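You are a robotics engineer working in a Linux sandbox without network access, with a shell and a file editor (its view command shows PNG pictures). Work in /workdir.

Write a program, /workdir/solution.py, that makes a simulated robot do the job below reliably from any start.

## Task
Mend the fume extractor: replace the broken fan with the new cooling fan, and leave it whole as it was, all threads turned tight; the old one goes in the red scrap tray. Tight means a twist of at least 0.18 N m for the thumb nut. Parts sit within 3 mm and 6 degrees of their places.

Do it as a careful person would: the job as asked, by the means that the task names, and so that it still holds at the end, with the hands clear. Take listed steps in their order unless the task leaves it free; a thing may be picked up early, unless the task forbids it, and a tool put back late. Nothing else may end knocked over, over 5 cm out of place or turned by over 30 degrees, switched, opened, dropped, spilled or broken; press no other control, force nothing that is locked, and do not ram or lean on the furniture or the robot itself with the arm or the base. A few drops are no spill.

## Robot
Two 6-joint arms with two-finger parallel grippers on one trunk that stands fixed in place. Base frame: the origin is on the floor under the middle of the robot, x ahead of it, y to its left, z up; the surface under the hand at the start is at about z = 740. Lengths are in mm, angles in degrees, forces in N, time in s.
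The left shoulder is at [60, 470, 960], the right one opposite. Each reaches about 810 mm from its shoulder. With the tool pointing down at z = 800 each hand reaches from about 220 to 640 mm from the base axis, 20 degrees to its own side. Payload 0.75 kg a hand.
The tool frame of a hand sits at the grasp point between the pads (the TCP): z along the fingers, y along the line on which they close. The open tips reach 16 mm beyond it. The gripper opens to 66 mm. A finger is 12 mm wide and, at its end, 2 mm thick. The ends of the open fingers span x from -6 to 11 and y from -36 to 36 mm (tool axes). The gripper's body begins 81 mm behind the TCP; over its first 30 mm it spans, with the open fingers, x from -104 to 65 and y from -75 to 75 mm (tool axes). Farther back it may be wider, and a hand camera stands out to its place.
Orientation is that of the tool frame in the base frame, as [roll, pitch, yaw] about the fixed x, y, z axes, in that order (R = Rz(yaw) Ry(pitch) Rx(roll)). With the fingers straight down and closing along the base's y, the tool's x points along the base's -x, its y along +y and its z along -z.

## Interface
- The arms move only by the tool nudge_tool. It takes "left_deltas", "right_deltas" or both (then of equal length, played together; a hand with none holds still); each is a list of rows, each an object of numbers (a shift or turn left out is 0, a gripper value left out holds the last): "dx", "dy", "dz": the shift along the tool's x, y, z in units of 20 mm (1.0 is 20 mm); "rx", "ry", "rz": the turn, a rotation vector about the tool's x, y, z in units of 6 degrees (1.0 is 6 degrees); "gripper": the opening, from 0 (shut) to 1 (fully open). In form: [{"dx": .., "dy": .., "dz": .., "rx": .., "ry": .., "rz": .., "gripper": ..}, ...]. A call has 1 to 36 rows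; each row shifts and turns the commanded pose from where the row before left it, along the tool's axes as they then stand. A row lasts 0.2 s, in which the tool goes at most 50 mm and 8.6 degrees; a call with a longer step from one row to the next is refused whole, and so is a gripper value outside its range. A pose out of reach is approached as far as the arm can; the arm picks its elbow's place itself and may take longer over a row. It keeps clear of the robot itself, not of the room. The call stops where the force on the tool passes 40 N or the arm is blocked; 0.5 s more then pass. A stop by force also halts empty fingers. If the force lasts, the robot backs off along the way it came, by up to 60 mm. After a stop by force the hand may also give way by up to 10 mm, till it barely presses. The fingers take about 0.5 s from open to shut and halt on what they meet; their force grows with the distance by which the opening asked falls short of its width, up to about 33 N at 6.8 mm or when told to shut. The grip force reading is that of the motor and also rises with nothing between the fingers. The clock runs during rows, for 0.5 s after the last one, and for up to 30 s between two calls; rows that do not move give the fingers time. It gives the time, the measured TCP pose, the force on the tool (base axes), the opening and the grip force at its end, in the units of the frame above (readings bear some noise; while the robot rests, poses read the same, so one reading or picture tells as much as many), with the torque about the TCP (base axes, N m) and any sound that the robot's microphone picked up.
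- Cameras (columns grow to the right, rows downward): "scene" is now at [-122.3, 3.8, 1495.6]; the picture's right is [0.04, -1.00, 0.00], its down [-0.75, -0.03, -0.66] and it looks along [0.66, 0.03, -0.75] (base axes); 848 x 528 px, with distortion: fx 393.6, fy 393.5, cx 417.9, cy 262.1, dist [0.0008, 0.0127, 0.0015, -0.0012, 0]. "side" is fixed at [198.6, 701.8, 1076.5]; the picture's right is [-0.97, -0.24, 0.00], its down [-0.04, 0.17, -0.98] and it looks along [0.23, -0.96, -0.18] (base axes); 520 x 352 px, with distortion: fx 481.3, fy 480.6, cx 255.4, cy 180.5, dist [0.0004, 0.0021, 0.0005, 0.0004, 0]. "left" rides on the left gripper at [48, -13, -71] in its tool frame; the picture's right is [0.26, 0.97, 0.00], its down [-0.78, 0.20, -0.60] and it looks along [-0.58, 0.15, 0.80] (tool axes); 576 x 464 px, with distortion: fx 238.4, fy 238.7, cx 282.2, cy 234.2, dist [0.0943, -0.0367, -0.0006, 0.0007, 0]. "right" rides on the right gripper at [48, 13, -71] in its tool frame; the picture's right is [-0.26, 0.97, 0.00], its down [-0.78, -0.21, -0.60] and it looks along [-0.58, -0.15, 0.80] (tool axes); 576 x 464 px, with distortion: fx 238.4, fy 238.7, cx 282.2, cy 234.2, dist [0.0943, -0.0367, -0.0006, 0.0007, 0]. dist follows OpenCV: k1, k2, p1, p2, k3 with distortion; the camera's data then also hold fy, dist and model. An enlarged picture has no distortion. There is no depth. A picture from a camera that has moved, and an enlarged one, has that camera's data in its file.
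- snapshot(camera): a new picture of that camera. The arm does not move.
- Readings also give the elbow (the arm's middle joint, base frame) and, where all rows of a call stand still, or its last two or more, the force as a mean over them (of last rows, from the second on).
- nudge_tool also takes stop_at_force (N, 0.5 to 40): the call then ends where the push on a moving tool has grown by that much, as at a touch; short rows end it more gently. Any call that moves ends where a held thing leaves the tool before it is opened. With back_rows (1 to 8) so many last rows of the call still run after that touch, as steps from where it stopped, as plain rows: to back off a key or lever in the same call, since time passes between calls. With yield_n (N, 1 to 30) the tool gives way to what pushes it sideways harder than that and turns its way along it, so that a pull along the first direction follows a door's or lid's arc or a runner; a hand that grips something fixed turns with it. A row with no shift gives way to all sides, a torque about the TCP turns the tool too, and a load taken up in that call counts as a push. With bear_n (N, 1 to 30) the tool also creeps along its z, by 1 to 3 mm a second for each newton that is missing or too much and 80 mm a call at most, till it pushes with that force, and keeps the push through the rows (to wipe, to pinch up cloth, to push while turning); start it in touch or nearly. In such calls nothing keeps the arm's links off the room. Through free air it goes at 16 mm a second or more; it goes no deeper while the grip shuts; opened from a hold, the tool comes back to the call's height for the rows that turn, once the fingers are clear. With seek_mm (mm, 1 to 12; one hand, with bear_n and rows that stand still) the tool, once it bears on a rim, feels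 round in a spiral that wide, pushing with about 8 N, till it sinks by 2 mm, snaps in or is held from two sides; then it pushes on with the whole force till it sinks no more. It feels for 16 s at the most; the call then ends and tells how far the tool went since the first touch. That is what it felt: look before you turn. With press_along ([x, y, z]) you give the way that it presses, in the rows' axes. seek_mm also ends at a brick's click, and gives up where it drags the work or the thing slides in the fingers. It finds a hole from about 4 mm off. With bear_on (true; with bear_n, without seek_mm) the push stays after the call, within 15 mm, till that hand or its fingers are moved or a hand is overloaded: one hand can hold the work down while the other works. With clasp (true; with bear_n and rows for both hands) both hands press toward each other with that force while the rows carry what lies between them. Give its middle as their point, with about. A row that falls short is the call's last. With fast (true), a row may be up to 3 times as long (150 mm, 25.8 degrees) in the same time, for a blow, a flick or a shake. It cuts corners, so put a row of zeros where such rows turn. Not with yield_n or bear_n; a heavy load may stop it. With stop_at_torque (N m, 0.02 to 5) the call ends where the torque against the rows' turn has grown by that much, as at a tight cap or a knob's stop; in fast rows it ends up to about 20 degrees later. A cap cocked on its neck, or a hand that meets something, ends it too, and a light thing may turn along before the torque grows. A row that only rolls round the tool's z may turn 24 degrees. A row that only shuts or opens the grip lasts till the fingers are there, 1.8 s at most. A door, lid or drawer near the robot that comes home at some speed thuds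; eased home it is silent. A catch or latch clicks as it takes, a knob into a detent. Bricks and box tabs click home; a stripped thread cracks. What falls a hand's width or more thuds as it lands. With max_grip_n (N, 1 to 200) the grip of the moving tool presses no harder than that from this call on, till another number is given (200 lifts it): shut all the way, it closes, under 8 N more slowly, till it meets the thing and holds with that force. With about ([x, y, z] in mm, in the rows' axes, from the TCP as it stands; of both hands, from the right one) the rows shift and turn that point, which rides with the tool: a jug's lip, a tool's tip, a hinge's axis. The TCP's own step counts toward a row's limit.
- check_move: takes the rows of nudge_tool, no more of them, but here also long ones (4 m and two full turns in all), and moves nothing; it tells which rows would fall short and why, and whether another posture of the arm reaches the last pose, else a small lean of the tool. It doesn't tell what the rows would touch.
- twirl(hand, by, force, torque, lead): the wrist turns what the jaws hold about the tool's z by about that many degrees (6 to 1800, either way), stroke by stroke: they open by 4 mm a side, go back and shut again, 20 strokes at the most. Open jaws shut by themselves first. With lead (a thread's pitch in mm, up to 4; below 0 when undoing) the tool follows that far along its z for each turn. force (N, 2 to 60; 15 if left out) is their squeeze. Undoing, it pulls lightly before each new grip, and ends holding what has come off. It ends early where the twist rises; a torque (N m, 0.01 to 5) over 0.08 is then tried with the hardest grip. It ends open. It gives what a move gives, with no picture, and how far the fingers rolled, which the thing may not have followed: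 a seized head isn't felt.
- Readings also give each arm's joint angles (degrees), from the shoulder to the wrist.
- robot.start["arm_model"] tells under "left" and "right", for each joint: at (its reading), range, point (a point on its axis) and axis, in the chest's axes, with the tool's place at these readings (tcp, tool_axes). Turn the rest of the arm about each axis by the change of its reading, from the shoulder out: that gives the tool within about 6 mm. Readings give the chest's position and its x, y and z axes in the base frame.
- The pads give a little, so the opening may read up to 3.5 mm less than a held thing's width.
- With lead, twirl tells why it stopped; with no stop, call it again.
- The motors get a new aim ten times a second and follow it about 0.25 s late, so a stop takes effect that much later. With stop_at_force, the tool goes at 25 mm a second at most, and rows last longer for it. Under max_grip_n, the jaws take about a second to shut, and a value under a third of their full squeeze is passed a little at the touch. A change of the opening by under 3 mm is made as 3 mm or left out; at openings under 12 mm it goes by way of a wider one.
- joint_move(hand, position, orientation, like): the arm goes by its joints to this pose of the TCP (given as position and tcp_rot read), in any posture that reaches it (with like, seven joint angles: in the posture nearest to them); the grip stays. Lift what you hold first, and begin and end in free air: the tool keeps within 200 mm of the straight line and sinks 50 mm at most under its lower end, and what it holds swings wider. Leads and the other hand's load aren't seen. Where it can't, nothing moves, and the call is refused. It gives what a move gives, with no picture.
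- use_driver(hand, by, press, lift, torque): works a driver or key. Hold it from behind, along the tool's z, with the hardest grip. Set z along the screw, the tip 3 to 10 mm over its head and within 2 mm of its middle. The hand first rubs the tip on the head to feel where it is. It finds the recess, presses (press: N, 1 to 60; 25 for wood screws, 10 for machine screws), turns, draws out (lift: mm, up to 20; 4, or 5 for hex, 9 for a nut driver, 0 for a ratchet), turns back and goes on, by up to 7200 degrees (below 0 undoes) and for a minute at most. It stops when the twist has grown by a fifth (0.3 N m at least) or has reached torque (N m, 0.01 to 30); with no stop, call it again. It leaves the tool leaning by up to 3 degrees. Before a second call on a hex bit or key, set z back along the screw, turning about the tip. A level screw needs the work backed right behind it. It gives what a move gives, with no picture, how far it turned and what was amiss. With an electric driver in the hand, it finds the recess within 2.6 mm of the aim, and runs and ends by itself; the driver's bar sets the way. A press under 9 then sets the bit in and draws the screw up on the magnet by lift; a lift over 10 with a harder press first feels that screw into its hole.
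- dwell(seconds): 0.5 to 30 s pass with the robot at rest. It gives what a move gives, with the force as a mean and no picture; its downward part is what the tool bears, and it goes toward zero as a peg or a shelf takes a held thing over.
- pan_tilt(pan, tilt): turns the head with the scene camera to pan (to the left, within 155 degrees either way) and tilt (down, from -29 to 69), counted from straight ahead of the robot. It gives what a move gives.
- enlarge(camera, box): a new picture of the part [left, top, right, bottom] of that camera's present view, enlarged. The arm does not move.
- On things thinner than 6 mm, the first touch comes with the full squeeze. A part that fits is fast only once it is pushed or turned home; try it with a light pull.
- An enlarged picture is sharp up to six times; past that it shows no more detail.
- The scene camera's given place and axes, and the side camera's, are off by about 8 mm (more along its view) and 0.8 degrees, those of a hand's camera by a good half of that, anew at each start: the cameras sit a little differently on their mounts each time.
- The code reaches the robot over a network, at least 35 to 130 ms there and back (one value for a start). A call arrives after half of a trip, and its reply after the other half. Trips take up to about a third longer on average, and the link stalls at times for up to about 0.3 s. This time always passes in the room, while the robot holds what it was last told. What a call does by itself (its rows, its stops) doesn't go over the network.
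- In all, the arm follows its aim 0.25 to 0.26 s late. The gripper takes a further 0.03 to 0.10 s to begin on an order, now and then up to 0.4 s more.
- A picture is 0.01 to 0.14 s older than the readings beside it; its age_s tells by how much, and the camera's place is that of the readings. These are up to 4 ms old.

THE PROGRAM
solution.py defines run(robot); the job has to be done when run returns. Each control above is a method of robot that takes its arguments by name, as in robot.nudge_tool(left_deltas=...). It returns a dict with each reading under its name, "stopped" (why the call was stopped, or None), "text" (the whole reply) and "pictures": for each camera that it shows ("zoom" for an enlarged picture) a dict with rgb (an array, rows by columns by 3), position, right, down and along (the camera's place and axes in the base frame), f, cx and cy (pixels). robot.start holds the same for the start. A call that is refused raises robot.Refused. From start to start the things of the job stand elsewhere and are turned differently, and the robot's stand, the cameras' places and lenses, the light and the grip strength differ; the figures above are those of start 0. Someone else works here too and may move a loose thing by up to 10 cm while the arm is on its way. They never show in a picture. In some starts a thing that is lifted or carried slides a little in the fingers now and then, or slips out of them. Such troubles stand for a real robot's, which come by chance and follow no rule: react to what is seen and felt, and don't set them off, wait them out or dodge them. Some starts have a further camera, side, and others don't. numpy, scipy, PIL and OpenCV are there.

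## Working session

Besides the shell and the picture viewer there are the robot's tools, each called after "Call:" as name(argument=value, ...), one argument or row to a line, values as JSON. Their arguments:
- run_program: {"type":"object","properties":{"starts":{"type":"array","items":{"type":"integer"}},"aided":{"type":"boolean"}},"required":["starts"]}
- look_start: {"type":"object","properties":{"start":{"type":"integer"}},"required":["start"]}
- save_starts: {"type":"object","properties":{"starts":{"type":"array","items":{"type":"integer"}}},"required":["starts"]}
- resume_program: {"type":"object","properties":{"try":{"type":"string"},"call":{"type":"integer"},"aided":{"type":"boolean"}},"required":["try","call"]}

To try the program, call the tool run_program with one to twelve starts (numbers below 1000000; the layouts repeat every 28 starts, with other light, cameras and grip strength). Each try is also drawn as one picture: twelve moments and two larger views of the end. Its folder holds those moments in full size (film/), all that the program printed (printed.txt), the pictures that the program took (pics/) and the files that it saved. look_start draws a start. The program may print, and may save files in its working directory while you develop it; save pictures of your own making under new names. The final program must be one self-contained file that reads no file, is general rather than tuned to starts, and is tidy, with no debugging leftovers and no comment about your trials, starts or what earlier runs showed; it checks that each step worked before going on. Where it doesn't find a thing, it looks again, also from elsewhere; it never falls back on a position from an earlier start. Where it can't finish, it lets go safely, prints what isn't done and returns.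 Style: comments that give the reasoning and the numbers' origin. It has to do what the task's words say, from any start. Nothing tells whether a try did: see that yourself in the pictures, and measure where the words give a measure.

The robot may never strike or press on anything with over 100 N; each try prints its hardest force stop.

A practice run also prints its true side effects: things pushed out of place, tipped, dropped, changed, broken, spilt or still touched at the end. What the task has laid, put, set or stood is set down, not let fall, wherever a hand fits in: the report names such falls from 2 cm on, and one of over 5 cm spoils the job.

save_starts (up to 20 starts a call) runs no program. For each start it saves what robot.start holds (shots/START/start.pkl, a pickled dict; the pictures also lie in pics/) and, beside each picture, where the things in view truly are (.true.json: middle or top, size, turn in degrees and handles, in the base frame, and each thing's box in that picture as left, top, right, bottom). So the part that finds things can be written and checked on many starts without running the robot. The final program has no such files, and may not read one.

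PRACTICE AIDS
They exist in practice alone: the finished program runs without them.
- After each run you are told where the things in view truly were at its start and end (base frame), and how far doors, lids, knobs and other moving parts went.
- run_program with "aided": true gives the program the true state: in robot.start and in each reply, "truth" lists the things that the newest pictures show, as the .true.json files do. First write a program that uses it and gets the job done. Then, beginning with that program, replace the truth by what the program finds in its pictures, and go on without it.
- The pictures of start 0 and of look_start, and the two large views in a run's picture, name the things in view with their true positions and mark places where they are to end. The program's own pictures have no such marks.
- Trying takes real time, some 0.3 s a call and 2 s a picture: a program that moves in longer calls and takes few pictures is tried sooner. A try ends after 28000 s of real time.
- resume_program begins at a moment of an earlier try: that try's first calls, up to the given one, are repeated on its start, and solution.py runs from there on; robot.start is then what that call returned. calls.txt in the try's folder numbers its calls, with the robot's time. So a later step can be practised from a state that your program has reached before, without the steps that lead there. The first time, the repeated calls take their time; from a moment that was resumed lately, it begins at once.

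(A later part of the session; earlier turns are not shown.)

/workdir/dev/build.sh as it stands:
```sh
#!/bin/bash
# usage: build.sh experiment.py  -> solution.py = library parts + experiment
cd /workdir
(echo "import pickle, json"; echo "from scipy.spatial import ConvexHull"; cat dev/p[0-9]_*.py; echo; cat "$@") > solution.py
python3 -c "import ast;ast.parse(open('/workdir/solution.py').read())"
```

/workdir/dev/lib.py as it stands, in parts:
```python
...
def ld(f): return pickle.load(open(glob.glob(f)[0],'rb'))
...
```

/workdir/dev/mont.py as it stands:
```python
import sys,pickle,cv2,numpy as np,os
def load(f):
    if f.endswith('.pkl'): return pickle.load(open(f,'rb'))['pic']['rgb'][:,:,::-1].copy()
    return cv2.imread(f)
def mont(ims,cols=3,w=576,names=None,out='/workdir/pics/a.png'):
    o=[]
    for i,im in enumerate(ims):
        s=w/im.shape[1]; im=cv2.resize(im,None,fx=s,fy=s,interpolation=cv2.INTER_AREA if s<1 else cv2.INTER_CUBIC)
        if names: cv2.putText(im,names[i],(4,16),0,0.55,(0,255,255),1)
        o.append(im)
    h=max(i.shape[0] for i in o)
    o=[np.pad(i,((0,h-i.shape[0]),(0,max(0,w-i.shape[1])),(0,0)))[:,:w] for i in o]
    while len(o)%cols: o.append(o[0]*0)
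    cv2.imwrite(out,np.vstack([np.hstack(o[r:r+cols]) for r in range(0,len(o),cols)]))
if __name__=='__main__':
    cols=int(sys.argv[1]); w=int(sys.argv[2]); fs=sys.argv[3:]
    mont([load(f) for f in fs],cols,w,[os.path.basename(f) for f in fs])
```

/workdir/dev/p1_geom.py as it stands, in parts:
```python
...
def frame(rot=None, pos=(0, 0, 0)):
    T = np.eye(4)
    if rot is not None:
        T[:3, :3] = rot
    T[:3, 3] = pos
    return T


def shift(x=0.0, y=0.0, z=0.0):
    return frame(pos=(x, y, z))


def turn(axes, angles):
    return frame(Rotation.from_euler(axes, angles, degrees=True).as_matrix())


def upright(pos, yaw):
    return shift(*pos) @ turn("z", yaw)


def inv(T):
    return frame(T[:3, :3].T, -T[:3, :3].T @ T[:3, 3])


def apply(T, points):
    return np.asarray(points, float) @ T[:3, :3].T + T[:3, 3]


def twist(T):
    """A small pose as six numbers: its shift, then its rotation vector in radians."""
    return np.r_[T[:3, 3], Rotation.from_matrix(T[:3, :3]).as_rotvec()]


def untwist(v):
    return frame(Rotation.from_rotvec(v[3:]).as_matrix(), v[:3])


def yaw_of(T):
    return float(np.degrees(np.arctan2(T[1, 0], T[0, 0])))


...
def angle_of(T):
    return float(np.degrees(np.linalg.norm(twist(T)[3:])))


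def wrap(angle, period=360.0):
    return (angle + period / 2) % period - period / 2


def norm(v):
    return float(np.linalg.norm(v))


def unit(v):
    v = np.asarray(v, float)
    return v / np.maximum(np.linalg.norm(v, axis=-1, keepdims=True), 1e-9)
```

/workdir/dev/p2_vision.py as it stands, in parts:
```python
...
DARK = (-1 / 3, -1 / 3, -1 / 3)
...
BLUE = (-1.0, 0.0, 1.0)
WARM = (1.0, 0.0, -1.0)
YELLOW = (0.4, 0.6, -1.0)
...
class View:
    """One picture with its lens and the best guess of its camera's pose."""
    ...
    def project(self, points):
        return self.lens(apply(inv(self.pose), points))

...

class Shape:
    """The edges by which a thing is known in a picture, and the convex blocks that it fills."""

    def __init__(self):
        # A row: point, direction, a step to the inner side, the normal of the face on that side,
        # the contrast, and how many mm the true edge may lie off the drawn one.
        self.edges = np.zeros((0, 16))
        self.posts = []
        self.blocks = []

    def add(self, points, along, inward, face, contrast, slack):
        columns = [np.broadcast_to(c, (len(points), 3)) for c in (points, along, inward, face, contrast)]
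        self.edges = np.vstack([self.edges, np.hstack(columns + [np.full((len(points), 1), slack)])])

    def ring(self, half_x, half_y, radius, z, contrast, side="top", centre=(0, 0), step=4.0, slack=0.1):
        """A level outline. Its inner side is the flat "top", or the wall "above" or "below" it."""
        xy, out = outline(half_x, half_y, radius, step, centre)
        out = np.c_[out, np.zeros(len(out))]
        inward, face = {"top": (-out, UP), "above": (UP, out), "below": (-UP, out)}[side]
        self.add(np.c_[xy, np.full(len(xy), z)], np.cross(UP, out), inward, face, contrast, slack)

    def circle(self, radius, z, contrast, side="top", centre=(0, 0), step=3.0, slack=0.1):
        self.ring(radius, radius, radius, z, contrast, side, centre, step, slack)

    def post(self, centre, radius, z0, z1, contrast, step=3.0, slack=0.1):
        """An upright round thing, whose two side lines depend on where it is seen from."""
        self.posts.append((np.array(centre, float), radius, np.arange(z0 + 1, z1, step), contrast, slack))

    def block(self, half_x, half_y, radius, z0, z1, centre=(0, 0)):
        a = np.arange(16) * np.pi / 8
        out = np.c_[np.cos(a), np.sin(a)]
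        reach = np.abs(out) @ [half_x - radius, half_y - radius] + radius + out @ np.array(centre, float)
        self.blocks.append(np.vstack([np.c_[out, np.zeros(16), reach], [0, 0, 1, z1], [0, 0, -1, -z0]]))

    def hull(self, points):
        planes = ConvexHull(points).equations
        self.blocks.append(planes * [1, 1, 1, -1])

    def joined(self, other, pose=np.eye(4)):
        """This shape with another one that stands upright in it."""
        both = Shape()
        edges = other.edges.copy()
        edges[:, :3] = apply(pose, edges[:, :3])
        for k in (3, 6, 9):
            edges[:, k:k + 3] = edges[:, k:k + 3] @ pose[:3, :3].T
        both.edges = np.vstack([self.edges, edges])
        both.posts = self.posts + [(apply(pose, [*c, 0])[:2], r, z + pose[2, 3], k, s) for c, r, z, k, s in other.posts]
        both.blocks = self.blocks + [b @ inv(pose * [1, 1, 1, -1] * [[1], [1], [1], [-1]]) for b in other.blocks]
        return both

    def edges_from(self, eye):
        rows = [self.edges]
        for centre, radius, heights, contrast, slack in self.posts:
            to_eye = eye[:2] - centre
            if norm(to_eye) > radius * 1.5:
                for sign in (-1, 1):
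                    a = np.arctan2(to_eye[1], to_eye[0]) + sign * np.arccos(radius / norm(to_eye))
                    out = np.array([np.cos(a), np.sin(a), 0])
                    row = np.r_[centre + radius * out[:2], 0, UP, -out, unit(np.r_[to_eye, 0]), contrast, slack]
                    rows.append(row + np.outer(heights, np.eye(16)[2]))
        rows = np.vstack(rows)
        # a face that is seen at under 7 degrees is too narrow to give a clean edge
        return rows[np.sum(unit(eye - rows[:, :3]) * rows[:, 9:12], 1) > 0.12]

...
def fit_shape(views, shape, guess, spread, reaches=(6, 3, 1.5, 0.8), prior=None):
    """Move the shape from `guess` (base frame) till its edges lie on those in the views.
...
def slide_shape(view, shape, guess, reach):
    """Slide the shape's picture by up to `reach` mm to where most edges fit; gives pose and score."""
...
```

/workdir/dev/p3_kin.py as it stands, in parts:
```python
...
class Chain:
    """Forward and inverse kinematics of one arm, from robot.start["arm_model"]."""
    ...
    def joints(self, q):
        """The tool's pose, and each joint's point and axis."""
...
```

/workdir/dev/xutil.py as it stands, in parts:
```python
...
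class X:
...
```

View /workdir/pics/a.png

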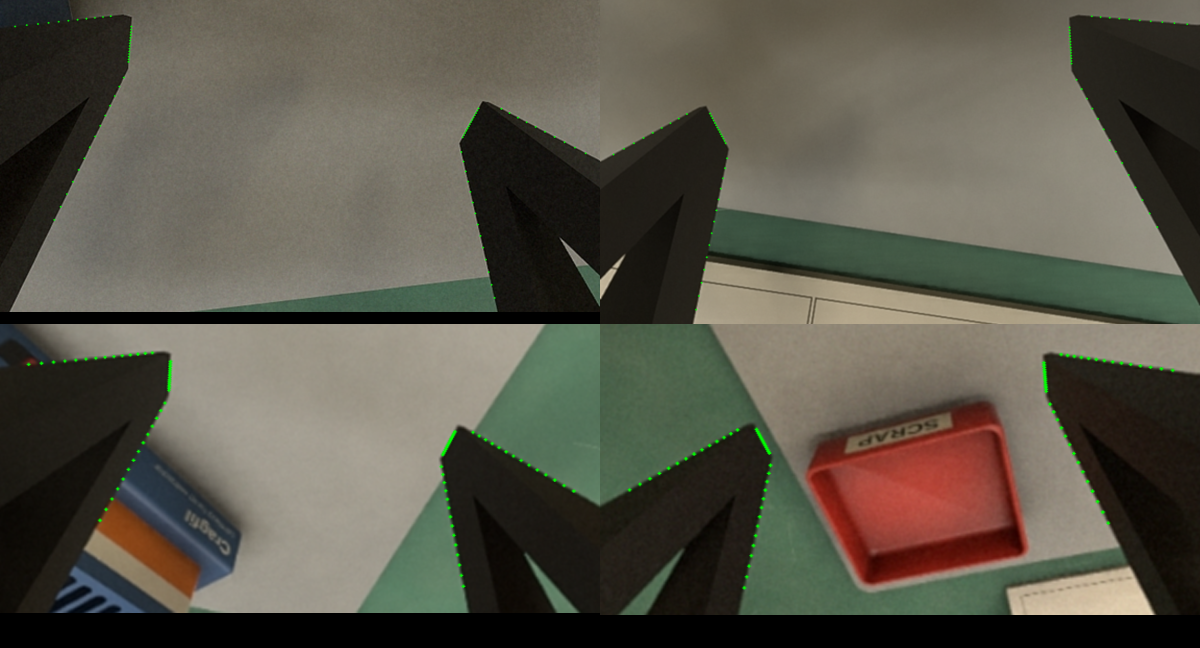

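```bash
cd /workdir; python3 - <<'EOF'
import re
s=open('dev/p2_vision.py').read()
# rods replace posts: round edges along any direction
s=s.replace('''        self.posts = []
''','''        # The same for round bars, with their radius as a 17th number: their two side lines
        # depend on where they are seen from.
        self.rods = np.zeros((0, 17))
''')
a=s.index('    def post(self'); b=s.index('    def block(self')
s=s[:a]+'''    def line(self, start, end, inward, face, contrast, step=3.0, slack=0.1):
        self.add(along_line(start, end, step), unit(np.subtract(end, start)), unit(inward), unit(face), contrast, slack)

    def rod(self, start, end, radius, contrast, step=3.0, slack=0.1):
        points = along_line(start, end, step)
        rest = np.r_[unit(np.subtract(end, start)), np.zeros(6), contrast, slack, radius]
        self.rods = np.vstack([self.rods, np.c_[points, np.tile(rest, (len(points), 1))]])

'''+s[b:]
a=s.index('    def joined(self'); b=s.index('        # a face that is seen')
s=s[:a]+'''    def joined(self, other, pose=np.eye(4)):
        """This shape with another one that stands at `pose` in it."""
        both, edges, rods = Shape(), other.edges.copy(), other.rods.copy()
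        for rows in (edges, rods):
            rows[:, :12] = (rows[:, :12].reshape(-1, 3) @ pose[:3, :3].T).reshape(-1, 12)
            rows[:, :3] += pose[:3, 3]
        both.edges, both.rods = np.vstack([self.edges, edges]), np.vstack([self.rods, rods])
        both.blocks = self.blocks + [(planes * [1, 1, 1, -1]) @ inv(pose) * [1, 1, 1, -1] for planes in other.blocks]
        return both

    def edges_from(self, eye):
        rows = [self.edges]
        to_eye, along, radius = eye - self.rods[:, :3], self.rods[:, 3:6], self.rods[:, 16:]
        across = to_eye - along * np.sum(to_eye * along, 1, keepdims=True)
        near = np.minimum(radius / np.maximum(np.linalg.norm(across, axis=1, keepdims=True), 1e-6), 0.9)
        for sign in (-1, 1):
            out = near * unit(across) + sign * np.sqrt(1 - near ** 2) * np.cross(along, unit(across))
            rows.append(np.c_[self.rods[:, :3] + radius * out, along, -out, unit(across), self.rods[:, 12:16]])
        rows = np.vstack(rows)
'''+s[b:]
s=s.replace('''class Shape:
''','''def along_line(start, end, step):
    count = max(1, int(round(norm(np.subtract(end, start)) / step)))
    return np.add(start, np.outer((np.arange(count) + 0.5) / count, np.subtract(end, start)))


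class Shape:
''')
open('dev/p2_vision.py','w').write(s)
EOF
cat > dev/p4_shapes.py <<'EOF'


# ----------------------------------------------------------------------------------------------
# The things. Sizes were measured in close pictures. Each frame has its origin under the middle
# of the thing, z up, and x along its length.
# ----------------------------------------------------------------------------------------------

BOARD_Z = 748.0  # the bench at 740 and the 8 mm parts board on it
DECK_Z = 40.0  # top of the extractor's base, where the fans and the shroud stand
STACK_H = 47.0  # shroud 24, filter 13, grille 10
STUD_X, STUD_TOP = 65.0, 99.0
NUT_H, NUT_R = 14.0, 12.5
TIP = 16.0  # the fingertips reach this far beyond the TCP


def make_base():
    shape = Shape()
    # a 180 x 84 mm box with edges rounded to 4 mm
    for z in (36.0, 5.0):
        for s in (-1, 1):
            shape.rod((-86, 38 * s, z), (86, 38 * s, z), 4, BLUE, 4, 0.15 if z > 20 else 0.7)
            shape.rod((86 * s, -38, z), (86 * s, 38, z), 4, BLUE, 4, 0.15 if z > 20 else 0.7)
    corners = [(86 * sx, 38 * sy, z) for sx in (-1, 1) for sy in (-1, 1) for z in (5.0, 36.0)]
    for low, high in zip(corners[::2], corners[1::2]):
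        shape.rod(low, high, 4, BLUE, 4, 0.15)
    ways = unit([w for w in np.ndindex(3, 3, 3) if w != (1, 1, 1)] - np.ones(3))
    shape.blocks.append(np.c_[ways, np.max(ways @ np.transpose(corners), 1) + 3.9])
    return shape


def make_stack(slots=True):
    """Shroud, filter and grille, one on the other."""
    shape = Shape()
    shape.ring(76, 29, 5.7, 0, WARM, "above", slack=0.15)
    shape.ring(76, 29, 5.7, 24, WARM, "below")
    shape.ring(76, 29, 5.7, 37, BLUE, "above")
    shape.ring(76, 29, 5.7, STACK_H, BLUE, slack=0.15)
    for k in range(12 if slots else 0):
        shape.ring(2.87, 22.76, 2.87, STACK_H, DARK, centre=((k - 5.5) * 8.594, 0), step=6)
    shape.block(76, 29, 5.7, 0, STACK_H)
    return shape


def make_nut():
    shape = Shape()
    shape.circle(NUT_R, NUT_H, YELLOW, step=2)
    shape.circle(3.3, NUT_H, DARK, step=1.3)
    shape.rod((0, 0, 4), (0, 0, NUT_H), NUT_R, YELLOW, 2, 0.25)
    shape.block(NUT_R - 0.2, NUT_R - 0.2, NUT_R - 0.2, 3, NUT_H)
    return shape


def make_fingers(gap):
    """The outline of both fingers as their own camera sees it, in the tool frame."""
    shape = Shape()
    for s in (-1, 1):
        def at(x, y, z):
            return np.array([x, s * (gap / 2 + y), z])
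        face = (48, 0, -71)
        shape.line(at(7.9, 3.0, 14), at(12.75, 13.3, -10), (0, -s, 0), face, DARK, 2, 0.05)
        shape.line(at(6.0, -0.08, TIP), at(-0.8, -0.08, TIP), (0, s, -1), face, DARK, 0.6, 0.05)
        shape.line(at(-3.0, 0.12, 14), at(-13.05, 2.86, -14), (1, s, 0), face, DARK, 2, 0.05)
    return shape


def make_hand(gap, body):
    """Blocks a little larger than the fingers (and the gripper's body), to mask what they hide."""
    shape = Shape()
    for s in (-1, 1):
        rims = ((TIP + 0.7, -3, 8.3, -0.7, 3), (-14, -14.5, 15, 2, 16.5), (-32, -21, 20, 3.5, 25))
        shape.hull([(x, s * (gap / 2 + y), z) for z, *xy in rims for x in xy[:2] for y in xy[2:]])
        shape.hull([(x, s * (gap / 2 + y), z) for x in (-25, 27) for y in (2, 32) for z in (-32, -81)])
    if body:
        shape.hull([(x, y, z) for x in (-104, 65) for y in (-78, 78) for z in (-70, -230)])
    return shape


def nut_seat(side, lift=0.0):
    return shift(side * STUD_X, 0, DECK_Z + STACK_H + lift)


BASE, STACK, NUT = make_base(), make_stack(), make_nut()
STACK_SEAT = shift(z=DECK_Z)


def make_extractor(nuts=(-1, 1), slots=True):
    shape = BASE.joined(make_stack(slots), STACK_SEAT)
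    for side in nuts:
        shape = shape.joined(NUT, nut_seat(side))
    return shape
EOF
cat > dev/p5_hand.py <<'EOF'


# ----------------------------------------------------------------------------------------------
# One arm: where it truly is, and how it gets somewhere
# ----------------------------------------------------------------------------------------------

DOWN = turn("y", 180)  # the tool pointing down, its camera on the -x side
ROW_KEYS = ("dx", "dy", "dz", "rx", "ry", "rz")
# Half the dead band that friction leaves in each joint (degrees), from slow sweeps to and fro.
FRICTION = np.array([0.15, 0.75, 0.4, 0.2, 0.3, 0.15])


class Link:
    """The robot with its latest readings."""

    def __init__(self, robot):
        self.robot, self.state = robot, robot.start

    def call(self, name, **arguments):
        reply = getattr(self.robot, name)(**arguments)
        if "left_position" in reply:
            self.state = reply
        return reply

    def picture(self, camera, box=None):
        if box is None:
            return View(self.call("snapshot", camera=camera)["pictures"][camera])
        return View(self.call("enlarge", camera=camera, box=[int(round(b)) for b in box])["pictures"]["zoom"])


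class Hand:
    def __init__(self, link, name):
        self.link, self.name, self.side = link, name, 1 if name == "left" else -1
        start = link.state
        chest = frame(np.array(start["chest axes"], float).T, start["chest position"])
        self.chain = Chain(start["arm_model"][name], chest)
        self.aim = self.chain.home.copy()  # the commanded pose, as joint angles
        self.mount = shift(48, -13 * self.side, -71) @ turn("xyz", [-36.64, 0, 90 - 14.84 * self.side])
        # The true pose is that of the readings with six joint offsets (radians) and a shift (mm).
        self.error = np.zeros(9)
        self.doubt = np.diag(np.r_[np.radians([0.6, 0.6, 0.8, 2, 2, 3]), 10, 10, 6] ** 2)
        self.fixed_at = self.angles()

    def read(self, what):
        return self.link.state[f"{self.name}_{what}"]

    def angles(self):
        return np.array(self.read("joint angles"), float)[self.chain.used]

    def gap(self):
        return float(self.read("finger_gap"))

    def reading(self):
        return shift(*self.read("position")) @ turn("xyz", self.read("tcp_rot"))

    def true_of(self, q):
        return shift(*self.error[6:]) @ self.chain.pose(q + np.degrees(self.error[:6]))

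    def pose(self):
        """Where the tool truly is. The pose readings are finer than those of the joints."""
        q = self.angles()
        return self.true_of(q) @ inv(self.chain.pose(q)) @ self.reading()

    def solve(self, goal, margin=0.0):
        """The joint readings at which the tool is truly at `goal`; None if it can't get there.

        With a margin (mm) the wrist keeps so far within the stretched arm's length."""
        goal = shift(*-self.error[6:]) @ goal
        wrist = apply(goal, [0, 0, -199.7]) - self.chain.points[1]
        if norm(wrist) > 605.0 - margin:
            return None
        bearing = np.degrees(np.arctan2(wrist[1], wrist[0]))
        roll = wrap(yaw_of(goal @ inv(DOWN)) - bearing) * self.side
        q = self.chain.solve(goal, [-self.side * bearing, 15, 75, 0, 90, np.clip(roll, -170, 170)])
        if q is None:
            return None
        q -= np.degrees(self.error[:6])
        return q if np.all((q > self.chain.range[:, 0] + 3) & (q < self.chain.range[:, 1] - 3)) else None

    def play(self, path, grip=None, **options):
        """Command a list of joint angles, one a row."""
        reply = None
        for first in range(0, len(path), 36):
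            rows, before = [], self.chain.pose(self.aim)
            for q in path[first:first + 36]:
                after = self.chain.pose(q)
                step = twist(inv(before) @ after)
                rows.append(dict(zip(ROW_KEYS, map(float, np.r_[step[:3] / 20, np.degrees(step[3:]) / 6]))))
                if grip is not None:
                    rows[-1]["gripper"] = float(grip) / 66
                before = after
            reply = self.link.call("nudge_tool", **{f"{self.name}_deltas": rows}, **options)
            self.aim = np.array(q)
            if reply["stopped"] or "bear_n" in options:
                self.aim = self.angles()
                break
        return reply

    def route(self, end, step=30.0):
        """Joint angles along a straight line from the commanded pose, in steps that fit a row."""
        A, B = self.chain.pose(self.aim), self.chain.pose(end)
        turned = sum(angle_of(inv(self.chain.pose(a)) @ self.chain.pose(b))
                     for a, b in zip(np.linspace(self.aim, end, 5)[:-1], np.linspace(self.aim, end, 5)[1:]))
        count = max(1, int(np.ceil(max(norm(B[:3, 3] - A[:3, 3]) / step, turned / 7.5))))
        path = []
        for share in np.arange(1, count + 1) / count:
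            q = self.aim + share * (end - self.aim)
            straight = self.chain.solve(frame(self.chain.pose(q)[:3, :3], A[:3, 3] + share * (B[:3, 3] - A[:3, 3])), q)
            path.append(q if straight is None else straight)
        return path

    def shake(self, q, size=1.0):
        """A fading to and fro, which leaves each joint in the middle of its dead band."""
        return [q + size * a * (-1) ** k * FRICTION * [2.2, 1.5, -2.2, 2.2, 2.2, 2.2] for k, a in enumerate(np.linspace(1, 0, 9))]

    def move(self, goal, grip=None, step=30.0, settle=True, **options):
        end = self.solve(goal)
        if end is None:
            raise Trouble(f"the {self.name} hand can't reach {np.round(goal[:3, 3])}")
        return self.play(self.route(end, step) + (self.shake(end) if settle else []), grip, **options)

    def set_grip(self, gap, **options):
        return self.play([self.aim, self.aim], gap, **options)

    def view(self, box=None):
        view = self.link.picture(self.name, box)
        view.pose = self.pose() @ self.mount
        view.hiders = [(make_hand(self.gap(), False), inv(self.mount))]
        return view

    def fix(self, view, expected, fit):
        """Correct the error model: a thing that stands at `expected` was seen at fit.pose."""
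        q = self.angles()
        moved = min(1.0, 0.15 + np.abs(q - self.fixed_at).max() / 25)
        # The joints' play and sag change with the posture; the wrist's play is about 1.3 degrees.
        self.doubt += np.diag(np.r_[np.radians([0.25, 0.25, 0.3, 0.7, 0.7, 0.5]), 1, 1, 1] ** 2) * moved ** 2
        _, points, axes = self.chain.joints(q + np.degrees(self.error[:6]))
        back = expected[:3, :3].T
        slopes = np.zeros((6, 9))
        slopes[:3, :6] = back @ np.cross(axes, expected[:3, 3] - self.error[6:] - points).T
        slopes[3:, :6] = back @ axes.T
        slopes[:3, 6:] = back
        information = np.linalg.inv(self.doubt) + slopes.T @ fit.information @ slopes
        self.doubt = np.linalg.inv(information)
        seen, before, step = inv(view.pose) @ fit.pose, self.error.copy(), np.zeros(9)
        for _ in range(3):
            miss = -twist(inv(expected) @ self.pose() @ self.mount @ seen)
            step = self.doubt @ slopes.T @ fit.information @ (miss + slopes @ step)
            self.error = before + step
        self.fixed_at, view.pose = q, self.pose() @ self.mount


class Trouble(Exception):
    """A step could not be done."""
EOF
cat > dev/xu2.py <<'EOF'
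np.set_printoptions(precision=2, suppress=True, linewidth=200)
def tw(T): v=twist(T); v[3:]=np.degrees(v[3:]); return v
def dn(p,yaw): return upright(p,yaw)@DOWN
def things(r, name): return [t for t in r['truth'] if t['name'] == name and 'centre' in t]
def brief(r,*names): return [(t['name'],t['centre'],t['yaw'],t['tilt']) for t in r['truth'] if 'centre' in t and 'yaw' in t and any(n in t['name'] for n in names)]
def say(h, tag=''):
    r = h.link.state; n=h.name
    print(tag, r['time_s'], r[n+'_position'], r[n+'_tcp_rot'], 'F', r.get(n+'_mean force', r[n+'_wrist_force']), 'T', r[n+'_torque'], 'gap', r[n+'_finger_gap'], r[n+'_finger_force'], r['stopped'], [l for l in r['text'].split('\n') if not l.startswith(('left', 'right', 'chest', 'head', 'time'))])
N=[0]
def keep(view,tag,**more):
    N[0]+=1
    pickle.dump(dict(pic=dict(rgb=view.rgb,f=view.f[0],fy=view.f[1],cx=view.c[0],cy=view.c[1],dist=view.dist,position=view.pose[:3,3],right=view.pose[:3,0],down=view.pose[:3,1],along=view.pose[:3,2]),hiders=[(s.blocks,p) for s,p in view.hiders],**more),open('%03d_%s.pkl'%(N[0],tag),'wb'))
def calib_fingers(h):
    v=h.view([150,110,430,300]); v.hiders=[]; v.pose=h.mount.copy(); S=make_fingers(h.gap())
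    G,sc=slide_shape(v,S,np.eye(4),13)
    F=fit_shape([v],S,G,[5,5,5,.4,.4,.4],reaches=(4,3,2,1,.6,.5),prior=np.eye(4))
    h.mount=inv(F.pose)@h.mount; print('fingers',h.name,round(F.share,2),tw(F.pose))
def look(h,S,X,coarse=None,box=None,tag='look'):
    v=h.view(box); g=X
    if coarse is not None:
        g,sc=slide_shape(v,coarse,X,28)
        g=fit_shape([v],coarse,g,[10,10,10,6,6,6],reaches=(6,4,3,2)).pose
    F=fit_shape([v],S,g,[10,10,10,6,6,6],reaches=(3,2,1.5,.8,.6))
    if F.share>.4: h.fix(v,X,F)
    print('  look',h.name,round(F.share,2),tw(inv(X)@F.pose),'err',np.degrees(h.error[:6]),h.error[6:])
    keep(v,tag,X=X)
    return v
def truths(L,*names):
    r=L.call('snapshot',camera='scene'); print('   T',brief(r,*names))
def scene_zoom(L,p,tag,half=70,cam='scene'):
    v=View(L.robot.start['pictures'][cam]) if 'pictures' in L.robot.start and cam in L.robot.start['pictures'] else L.picture(cam)
    c=v.project(np.array(p,float)); z=L.picture(cam,[c[0]-half,c[1]-half*.62,c[0]+half,c[1]+half*.62]); keep(z,tag); return z
EOF
cat > dev/e3.py <<'EOF'
def run(robot):
    L=Link(robot); l=Hand(L,'left'); r=Hand(L,'right')
    b=things(robot.start,'fume extractor base')[0]; X=upright(b['centre'][:2]+[748],b['yaw'])
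    r.move(dn((330,-400,1000),0),settle=False)
    l.move(dn((420,170,900),-20)); calib_fingers(l)
    S=make_extractor(); C=make_extractor(slots=False)
    nut=(X@nut_seat(-1))[:3,3]
    # roll axis: lean so that gravity takes up the play
    l.move(dn(nut+[0,0,70],-40)); look(l,S,X,C)
    for k in range(5):
        G=dn(nut+[0,0,60],-40)@turn('xy',[18,-18])@turn('z',(k-2)*25)
        l.move(G); v=look(l,S,X,C,tag='roll'); pickle.dump((l.reading(),l.mount,l.angles()),open('roll%d.pkl'%k,'wb'))
    for dz in (55,55,40,20,20,20):
        G=dn(nut+[0,0,dz],-40); l.move(G,grip=45); print(dz,'pre',tw(inv(G)@l.pose())); look(l,S,X,C if dz==55 else None); print(dz,'post',tw(inv(G)@l.pose()))
    say(l); scene_zoom(L,nut,'pre')
    L.call('twirl',hand='left',by=-90,force=30,lead=-1,torque=0.4); say(l,'twirl'); truths(L,'nut','base'); look(l,S,X); print(tw(inv(G)@l.pose()))
    for k in range(4):
        L.call('twirl',hand='left',by=-720,force=15,lead=-1); say(l,'twirl'); truths(L,'nut','base'); look(l,S,X); print(tw(inv(G)@l.pose()))
        if l.gap()<26: break
    scene_zoom(L,nut,'post')
EOF
dev/build.sh dev/xu2.py dev/e3.py
```

```text
(no output)
```

Call:
run_program(
  starts=[20],
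  aided=true,
)

```text
start 20: the program ran to its end; ended at 206 s after 44 calls; force stops 0; side effects: fx grille is still touched; fx nut is still touched; picture: runs/009_start20/film.png
truly, at the start (base frame, mm): fume extractor base middle [405.0, 4.0, 797.0], turned -105.0 degrees; cooling fan middle [332.0, -156.0, 758.0], turned 112.0 degrees; fan shroud middle [405.0, 4.0, 800.0], turned -105.0 degrees; carbon filter middle [405.0, 4.0, 818.0], turned -105.0 degrees; intake grille middle [405.0, 4.0, 830.0], turned -105.0 degrees; thumb nut middle [421.0, 67.0, 842.0], turned -105.0 degrees; thumb nut middle [389.0, -59.0, 842.0], turned -105.0 degrees; red scrap tray top [393.0, -320.0, 752.0], turned 175.0 degrees; grey parts board middle [439.0, -53.0, 744.0], turned -88.0 degrees; red scrap tray middle [393.0, -320.0, 763.0], turned 175.0 degrees; fume extractor leaflet middle [715.0, -40.0, 873.0], turned -90.0 degrees
truly, at the end (base frame, mm): fume extractor base middle [405.0, 5.0, 797.0], turned -104.0 degrees; cooling fan middle [332.0, -156.0, 758.0], turned 112.0 degrees; fan shroud middle [405.0, 4.0, 800.0], turned -105.0 degrees; carbon filter middle [405.0, 4.0, 819.0], turned -105.0 degrees; intake grille middle [405.0, 4.0, 830.0], turned -105.0 degrees; thumb nut middle [421.0, 68.0, 843.0], turned -165.0 degrees; thumb nut middle [389.0, -58.0, 842.0], turned -104.0 degrees; red scrap tray top [393.0, -320.0, 752.0], turned 175.0 degrees; grey parts board middle [439.0, -53.0, 744.0], turned -88.0 degrees; red scrap tray middle [393.0, -320.0, 763.0], turned 175.0 degrees; fume extractor leaflet middle [715.0, -40.0, 873.0], turned -90.0 degrees; orange cloth middle [654.0, 427.0, 766.0], its own corners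 [[540.0, 469.0, 741.0], [680.0, 443.0, 741.0], [796.0, 349.0, 741.0], [598.0, 468.0, 800.0]], 19% lying open
e ['fingers rolled: -90.0', 'strokes: 2']
   T [('fume extractor base', [405.0, 4.0, 797.0], -105.0, 0), ('thumb nut', [421.0, 67.0, 842.0], -16.0, 0), ('thumb nut', [389.0, -59.0, 842.0], -105.0, 0)]
  look left 0.93 [-0.52 -0.57  0.75 -0.33 -0.51 -0.1 ] err [ 0.49  0.12 -0.32 -0.4  -1.17  3.23] [-3.17  2.19  0.03]
[ -0.92  -1.28   2.64  -0.37   0.08 -89.95]
twirl 119.5 [423.5, 70.0, 851.9] [179.0, 2.2, -53.1] F [-0.66, 0.49, 0.33] T [-0.02, 0.06, 0.03] gap 66.0 0.1 None ['fingers rolled: -241.0', 'strokes: 3']
   T [('fume extractor base', [405.0, 5.0, 797.0], -104.0, 0), ('thumb nut', [421.0, 68.0, 843.0], -137.0, 0), ('thumb nut', [389.0, -58.0, 842.0], -104.0, 0)]
  look left 0.88 [-0.65 -0.52 -0.03  0.41  0.18  0.46] err [ 0.34  0.25 -0.52 -0.03 -0.91  2.55] [-1.55  1.15  0.07]
[  -1.95   -0.34    2.91   -1.7     1.05 -169.12]
twirl 202.2 [422.4, 74.7, 850.7] [178.2, 3.7, -52.5] F [-6.23, 6.62, -0.1] T [0.05, -0.1, 0.09] gap 28.4 13.5 the grip shut on nothing ['fingers rolled: -340.0', 'strokes: 3', 'stopped: the grip shut on nothing']
   T [('fume extractor base', [405.0, 5.0, 797.0], -104.0, 0), ('thumb nut', [421.0, 68.0, 843.0], -164.0, 0), ('thumb nut', [389.0, -58.0, 842.0], -104.0, 0)]
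  look left 0.81 [ 0.63 -0.14 -0.1  -0.07 -0.05 -0.18] err [ 0.32  0.24 -0.48 -0.08 -0.92  2.69] [-1.77  1.34  0.35]
[   2.24    3.05    4.06   -4.09    1.86 -169.86]
twirl 204.5 [422.2, 74.6, 850.7] [177.9, 3.7, -52.4] F [-4.78, 4.63, 0.49] T [0.07, -0.12, 0.12] gap 27.6 15.8 the jaws are shut, and hold nothing ['fingers rolled: 0.0', 'strokes: 0', 'stopped: the jaws are shut, and hold nothing']
   T [('fume extractor base', [405.0, 5.0, 797.0], -104.0, 0), ('thumb nut', [421.0, 68.0, 843.0], -164.0, 0), ('thumb nut', [389.0, -58.0, 842.0], -104.0, 0)]
  look left 0.76 [-0.04  0.38  0.16  0.09  0.2  -0.45] err [ 0.22  0.26 -0.42  0.1  -0.93  2.89] [-2.27  1.37  0.6 ]
[   3.01    2.86    4.33   -4.28    2.55 -170.29]
twirl 206.0 [422.0, 74.6, 850.8] [178.0, 3.8, -52.4] F [-4.7, 3.7, 1.9] T [0.12, 0.02, 0.1] gap 27.2 16.6 the jaws are shut, and hold nothing ['fingers rolled: 0.0', 'strokes: 0', 'stopped: the jaws are shut, and hold nothing']
   T [('fume extractor base', [405.0, 5.0, 797.0], -104.0, 0), ('thumb nut', [421.0, 68.0, 843.0], -165.0, 0), ('thumb nut', [389.0, -58.0, 842.0], -104.0, 0)]
  look left 0.75 [-0.1  -0.05  0.04 -0.12  0.18 -0.06] err [ 0.15  0.28 -0.43  0.13 -0.97  2.83] [-2.89  1.33  0.56]
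[   3.34    2.81    4.32   -4.35    2.45 -170.31]
```

```bash
cd /workdir; d=$(ls -d runs/* | tail -1); head -c 5000 $d/printed.txt; tail -15 $d/calls.txt; ls $d | tr '\n' ' '
```

```text
fingers left 1.0 [ 2.39  3.09  1.11  0.22  0.38 -0.44]
  look left 0.96 [-5.11 -4.73 -1.66 -1.03  0.73 -2.58] err [-0.   -0.08 -0.11  0.04 -1.08  2.57] [-4.34  0.5  -0.47]
  look left 0.96 [-0.44  0.64  0.12  0.16 -0.07  0.  ] err [ 0.1  -0.01 -0.2  -0.02 -0.94  2.76] [-4.    0.54 -0.2 ]
  look left 0.92 [-0.08  0.18  0.07 -0.08  0.08 -0.03] err [ 0.09 -0.05 -0.1   0.07 -1.1   2.68] [-4.37  0.84 -0.3 ]
  look left 0.92 [ 0.34 -0.07  0.3   0.1   0.01 -0.02] err [ 0.04 -0.   -0.12  0.13 -1.03  2.65] [-4.13  0.82 -0.32]
  look left 0.94 [ 0.27 -0.05 -0.05  0.11  0.07  0.05] err [-0.04  0.03 -0.16  0.26 -0.89  2.5 ] [-3.8   0.85 -0.34]
  look left 0.9 [-0.32 -0.07 -0.5   0.06  0.12  0.01] err [-0.09  0.03 -0.21  0.43 -0.82  2.4 ] [-3.59  0.88 -0.33]
55 pre [ 0.5  -0.23  1.59 -0.02  0.55  0.15]
  look left 0.95 [-0.29 -1.07 -0.4  -0.46 -0.14  0.02] err [ 0.24 -0.01 -0.38  0.06 -0.91  2.77] [-3.11  2.37 -0.99]
55 post [ 0.25 -0.82  1.05 -0.33  0.2   0.17]
55 pre [-0.19 -0.34  3.95  0.15  0.33  0.17]
  look left 0.94 [ 0.28 -0.07  0.04  0.05 -0.07 -0.1 ] err [ 0.22 -0.02 -0.37  0.04 -0.87  2.83] [-3.09  2.18 -1.04]
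55 post [-0.19 -0.18  3.93  0.13  0.37  0.09]
40 pre [0.21 0.19 0.65 0.03 0.46 0.09]
  look left 0.94 [ 0.16 -0.08  0.08 -0.04 -0.06 -0.01] err [ 0.24 -0.01 -0.36 -0.   -0.88  2.87] [-3.09  2.24 -0.97]
40 post [ 0.23  0.22  0.67 -0.02  0.45  0.08]
20 pre [-0.69 -0.29  2.39  0.09  0.35 -0.02]
  look left 0.93 [ 0.07 -0.    0.02 -0.12  0.04  0.09] err [ 0.3   0.08 -0.28 -0.05 -1.12  2.86] [-3.01  2.87  0.26]
20 post [-0.56 -0.21  2.48  0.06  0.28  0.05]
20 pre [-0.21 -0.11  2.39 -0.05  0.38  0.15]
  look left 0.93 [-0.12  0.11 -0.05  0.05  0.04  0.01] err [ 0.29  0.07 -0.29 -0.01 -1.09  2.83] [-3.01  2.81  0.14]
20 post [-0.2  -0.17  2.37 -0.02  0.4   0.16]
20 pre [ 0.75 -1.23  2.48  0.07  0.6   0.16]
  look left 0.92 [ 0.09 -0.13  0.14 -0.01 -0.01 -0.  ] err [ 0.28  0.08 -0.28 -0.02 -1.11  2.83] [-3.01  2.79  0.11]
20 post [ 0.69 -1.12  2.6   0.06  0.59  0.15]
 44.0 [422.1, 69.1, 851.7] [180.0, -1.9, 137.3] F [-2.9, 2.1, -0.1] T [0.0, -0.02, -0.02] gap 44.8 0.0 None []
twirl 51.1 [423.7, 69.2, 851.9] [178.3, -0.1, -132.7] F [0.85, -0.75, 0.22] T [0.14, 0.05, 0.01] gap 36.0 0.2 None ['fingers rolled: -90.0', 'strokes: 2']
   T [('fume extractor base', [405.0, 4.0, 797.0], -105.0, 0), ('thumb nut', [421.0, 67.0, 842.0], -16.0, 0), ('thumb nut', [389.0, -59.0, 842.0], -105.0, 0)]
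  look left 0.93 [-0.52 -0.57  0.75 -0.33 -0.51 -0.1 ] err [ 0.49  0.12 -0.32 -0.4  -1.17  3.23] [-3.17  2.19  0.03]
[ -0.92  -1.28   2.64  -0.37   0.08 -89.95]
twirl 119.5 [423.5, 70.0, 851.9] [179.0, 2.2, -53.1] F [-0.66, 0.49, 0.33] T [-0.02, 0.06, 0.03] gap 66.0 0.1 None ['fingers rolled: -241.0', 'strokes: 3']
   T [('fume extractor base', [405.0, 5.0, 797.0], -104.0, 0), ('thumb nut', [421.0, 68.0, 843.0], -137.0, 0), ('thumb nut', [389.0, -58.0, 842.0], -104.0, 0)]
  look left 0.88 [-0.65 -0.52 -0.03  0.41  0.18  0.46] err [ 0.34  0.25 -0.52 -0.03 -0.91  2.55] [-1.55  1.15  0.07]
[  -1.95   -0.34    2.91   -1.7     1.05 -169.12]
twirl 202.2 [422.4, 74.7, 850.7] [178.2, 3.7, -52.5] F [-6.23, 6.62, -0.1] T [0.05, -0.1, 0.09] gap 28.4 13.5 the grip shut on nothing ['fingers rolled: -340.0', 'strokes: 3', 'stopped: the grip shut on nothing']
   T [('fume extractor base', [405.0, 5.0, 797.0], -104.0, 0), ('thumb nut', [421.0, 68.0, 843.0], -164.0, 0), ('thumb nut', [389.0, -58.0, 842.0], -104.0, 0)]
  look left 0.81 [ 0.63 -0.14 -0.1  -0.07 -0.05 -0.18] err [ 0.32  0.24 -0.48 -0.08 -0.92  2.69] [-1.77  1.34  0.35]
[   2.24    3.05    4.06   -4.09    1.86 -169.86]
twirl 204.5 [422.2, 74.6, 850.7] [177.9, 3.7, -52.4] F [-4.78, 4.63, 0.49] T [0.07, -0.12, 0.12] gap 27.6 15.8 the jaws are shut, and hold nothing ['fingers rolled: 0.0', 'strokes: 0', 'stopped: the jaws are shut, and hold nothing']
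   T [('fume extractor base', [405.0, 5.0, 797.0], -104.0, 0), ('thumb nut', [421.0, 68.0, 843.0], -164.0, 0), ('thumb nut', [389.0, -58.0, 842.0], -104.0, 0)]
  look left 0.76 [-0.04  0.38  0.16  0.09  0.2  -0.45] err [ 0.22  0.26 -0.42  0.1  -0.93  2.89] [-2.27  1.37  0.6 ]
[   3.01    2.86    4.33   -4.28    2.55 -170.29]
twirl 206.0 [422.0, 74.6, 850.8] [178.0, 3.8, -52.4] F [-4.7, 3.7, 1.9] T [0.12, 0.02, 0.1] gap 27.2 16.6 the jaws are shut, and hold nothing ['fingers rolled: 0.0', 'strokes: 0', 'stopped: the jaws are shut, and hold nothing']
   T [('fume extractor base', [405.0, 5.0, 797.0], -104.0, 0), ('thumb nut', [421.0, 68.0, 843.0], -165.0, 0), ('thumb nut', [389.0, -58.0, 842.0], -104.0, 0)]
  look left 0.75 [-0.1  -0.05  0.04 -0.12  0.18 -0.06] err [ 0.15  0.28 -0.43  0.13 -0.97  2.83] [-2.89  1.33  0.56]
[   3.34    2.81    4.32   -4.35    2.45 -170.31]
30 51.2 s snapshot
31 51.3 s snapshot
32 119.5 s twirl
33 119.6 s snapshot
34 119.7 s snapshot
35 202.2 s twirl
36 202.3 s snapshot
37 202.3 s snapshot
38 204.5 s twirl
39 204.5 s snapshot
40 204.6 s snapshot
41 206.0 s twirl
42 206.1 s snapshot
43 206.2 s snapshot
44 206.3 s enlarge
001_look.pkl 002_roll.pkl 003_roll.pkl 004_roll.pkl 005_roll.pkl 006_roll.pkl 007_look.pkl 008_look.pkl 009_look.pkl 010_look.pkl 011_look.pkl 012_look.pkl 013_pre.pkl 014_look.pkl 015_look.pkl 016_look.pkl 017_look.pkl 018_look.pkl 019_post.pkl calls.txt film film.png pics printed.txt roll0.pkl roll1.pkl roll2.pkl roll3.pkl roll4.pkl solution.py 
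```

```bash
cd /workdir; d=$(ls -d runs/* | tail -1); python3 dev/mont.py 3 560 $d/012* $d/013* $d/014* $d/015* $d/016* $d/019*
```

```text
(no output)
```

View /workdir/pics/a.png

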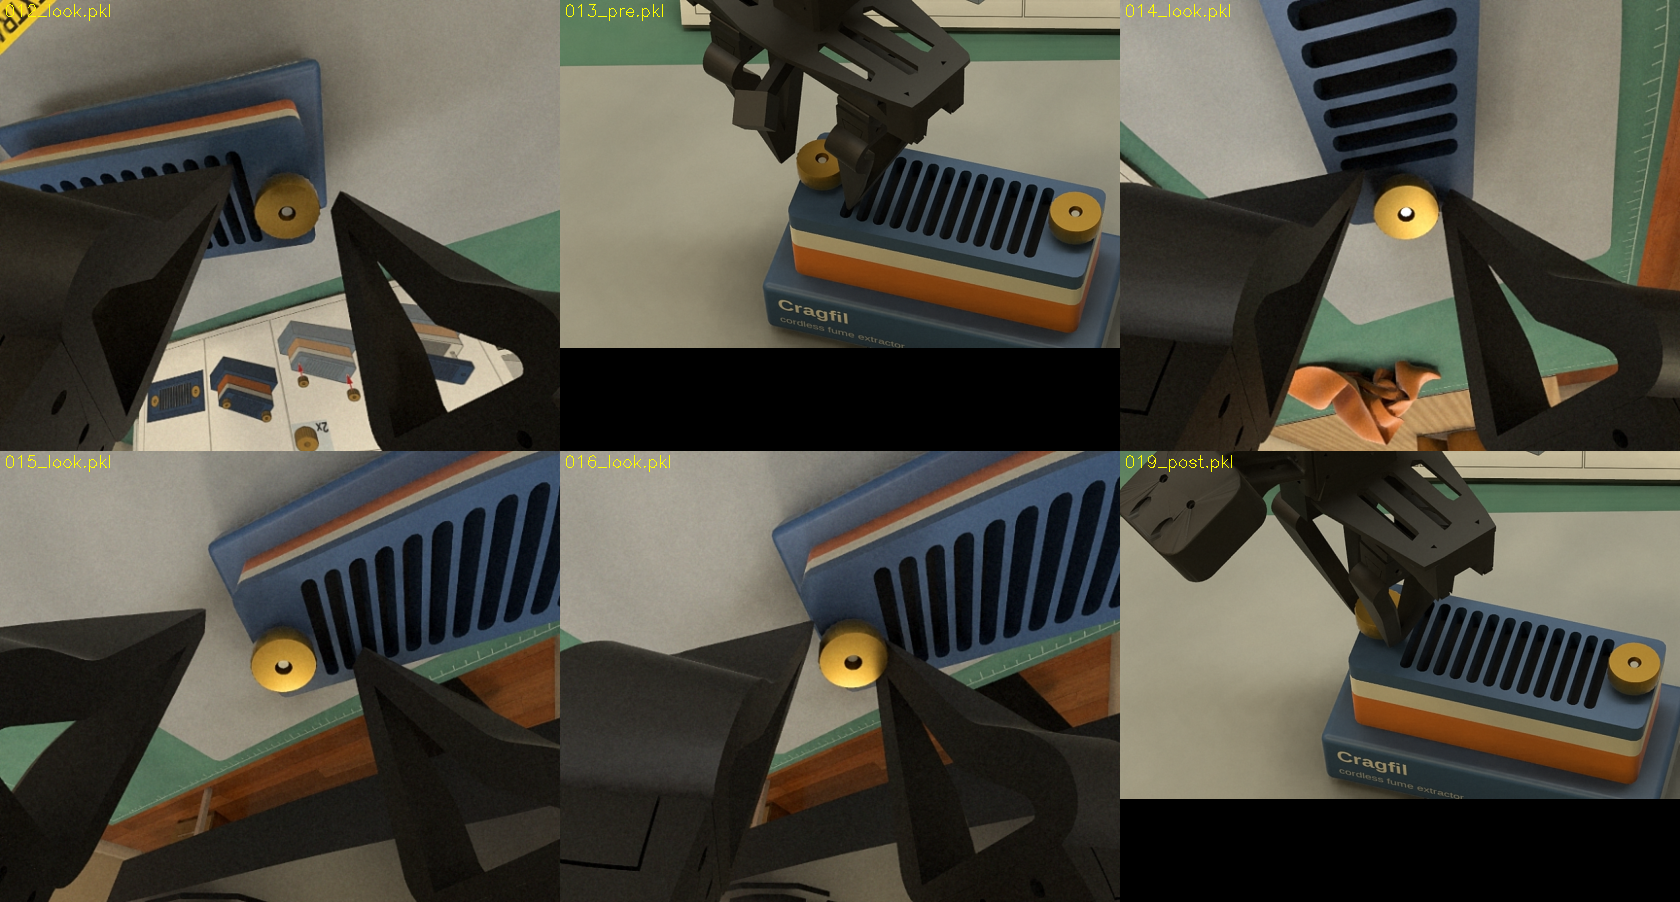

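```bash
cd /workdir; cat >> dev/lib.py <<'EOF'
def lv(f):
    d=ld(f); v=View(d['pic'])
    for blocks,p in d.get('hiders',[]):
        s=Shape(); s.blocks=blocks; v.hiders.append((s,p))
    return v,d
def last(): return sorted(glob.glob('/workdir/runs/*'))[-1]
EOF
cat > dev/t6.py <<'EOF'
exec(open('/workdir/dev/lib.py').read())
from scipy.optimize import least_squares
S=make_extractor(); D=[]
for k in range(5):
    v,d=lv(f'runs/009_start20/00{k+2}_roll.pkl'); rd,M,q=pickle.load(open(f'runs/009_start20/roll{k}.pkl','rb'))
    F=fit_shape([v],S,d['X'],[10,10,10,6,6,6],reaches=(1.5,.8,.6,.6))
    D.append((rd,inv(F.pose)@v.pose@inv(M)))   # tool (finger frame) in X
W0=D[2][1]@inv(D[2][0])
def res(x):
    W=W0@untwist(x[:6]); Mx=untwist(np.r_[x[6],x[7],0,x[8],x[9],0])
    return np.concatenate([tw(inv(W@rd@Mx)@T)*[1,1,1,2,2,2] for rd,T in D])
s=least_squares(res,np.zeros(10),x_scale='jac'); print(s.x[6:8],np.degrees(s.x[8:])); print(s.fun.reshape(5,6))
EOF
python3 dev/t6.py
cat > dev/e4.py <<'EOF'
def place(h,G,n=3,tol=0.5,grip=None,size=1.0):
    for k in range(n):
        want=h.solve(G); end=want+h.droop
        h.play(h.route(end)+h.shake(end,size),grip)
        q=h.chain.solve(h.reading(),h.angles()); miss=tw(inv(G)@h.pose())
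        print('   place',miss,h.aim-q)
        h.droop+=0.7*(h.aim-q-h.droop)
        if norm(miss[:3])<tol: break
def roll(h,deg,grip=None):
    n=int(np.ceil(abs(deg)/24)); rows=[dict(rz=deg/n/6) for _ in range(n)]
    h.aim=h.aim.copy(); h.aim[5]-=h.side*deg
    return rows
def run(robot):
    L=Link(robot); l=Hand(L,'left'); r=Hand(L,'right'); l.droop=np.zeros(6)
    b=things(robot.start,'fume extractor base')[0]; X=upright(b['centre'][:2]+[748],b['yaw'])
    r.move(dn((330,-400,1000),0),settle=False)
    l.move(dn((420,170,900),-20)); calib_fingers(l)
    S=make_extractor(); C=make_extractor(slots=False); S1=make_extractor(nuts=(1,))
    nut=(X@nut_seat(-1))[:3,3]
    l.move(dn(nut+[0,0,70],-40)); look(l,S,X,C)
    yaw=-48-150
    l.move(dn(nut+[0,0,70],-120)); l.move(dn(nut+[0,0,60],yaw)); look(l,S,X,C); print(l.angles())
    place(l,dn(nut+[0,0,40],yaw),grip=40); look(l,S,X)
    G=dn(nut+[0,0,22],yaw); place(l,G,n=4); look(l,S,X); print(tw(inv(G)@l.pose()))
    for k in range(16):
        L.call('nudge_tool',left_deltas=[dict(gripper=0)],max_grip_n=200 if k==0 else 15); say(l,'shut')
        rows=roll(l,-300); L.call('nudge_tool',left_deltas=rows); say(l,'turn')
        rows=[dict(gripper=36/66)]+roll(l,300); L.call('nudge_tool',left_deltas=rows)
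        v=look(l,S1,X); F=fit_shape([v],NUT,X@nut_seat(-1,k*.8),[1,1,5,1,1,.01],reaches=(4,2,1,.6)); 
        lift=tw(inv(X@nut_seat(-1))@F.pose)
        print(k,'nut',lift,F.share,'hand',tw(inv(G)@l.pose()),brief(L.state,'nut'))
        G=dn(nut+[0,0,22+lift[2]],yaw); end=l.solve(G)+l.droop; l.play([end])
        if lift[2]>11.3: break
    scene_zoom(L,nut,'post')
EOF
dev/build.sh dev/xu2.py dev/e4.py
```

```text
[0.81 0.07] [ 0.02 -0.22]
[[-0.18  0.03 -0.03  0.02  0.06  0.09]
 [ 0.17 -0.12  0.01  0.05 -0.12  0.08]
 [ 0.03 -0.06  0.19 -0.09  0.04 -0.04]
 [ 0.1   0.18  0.07 -0.01  0.12 -0.04]
 [-0.13 -0.02 -0.24  0.03 -0.1  -0.1 ]]
```

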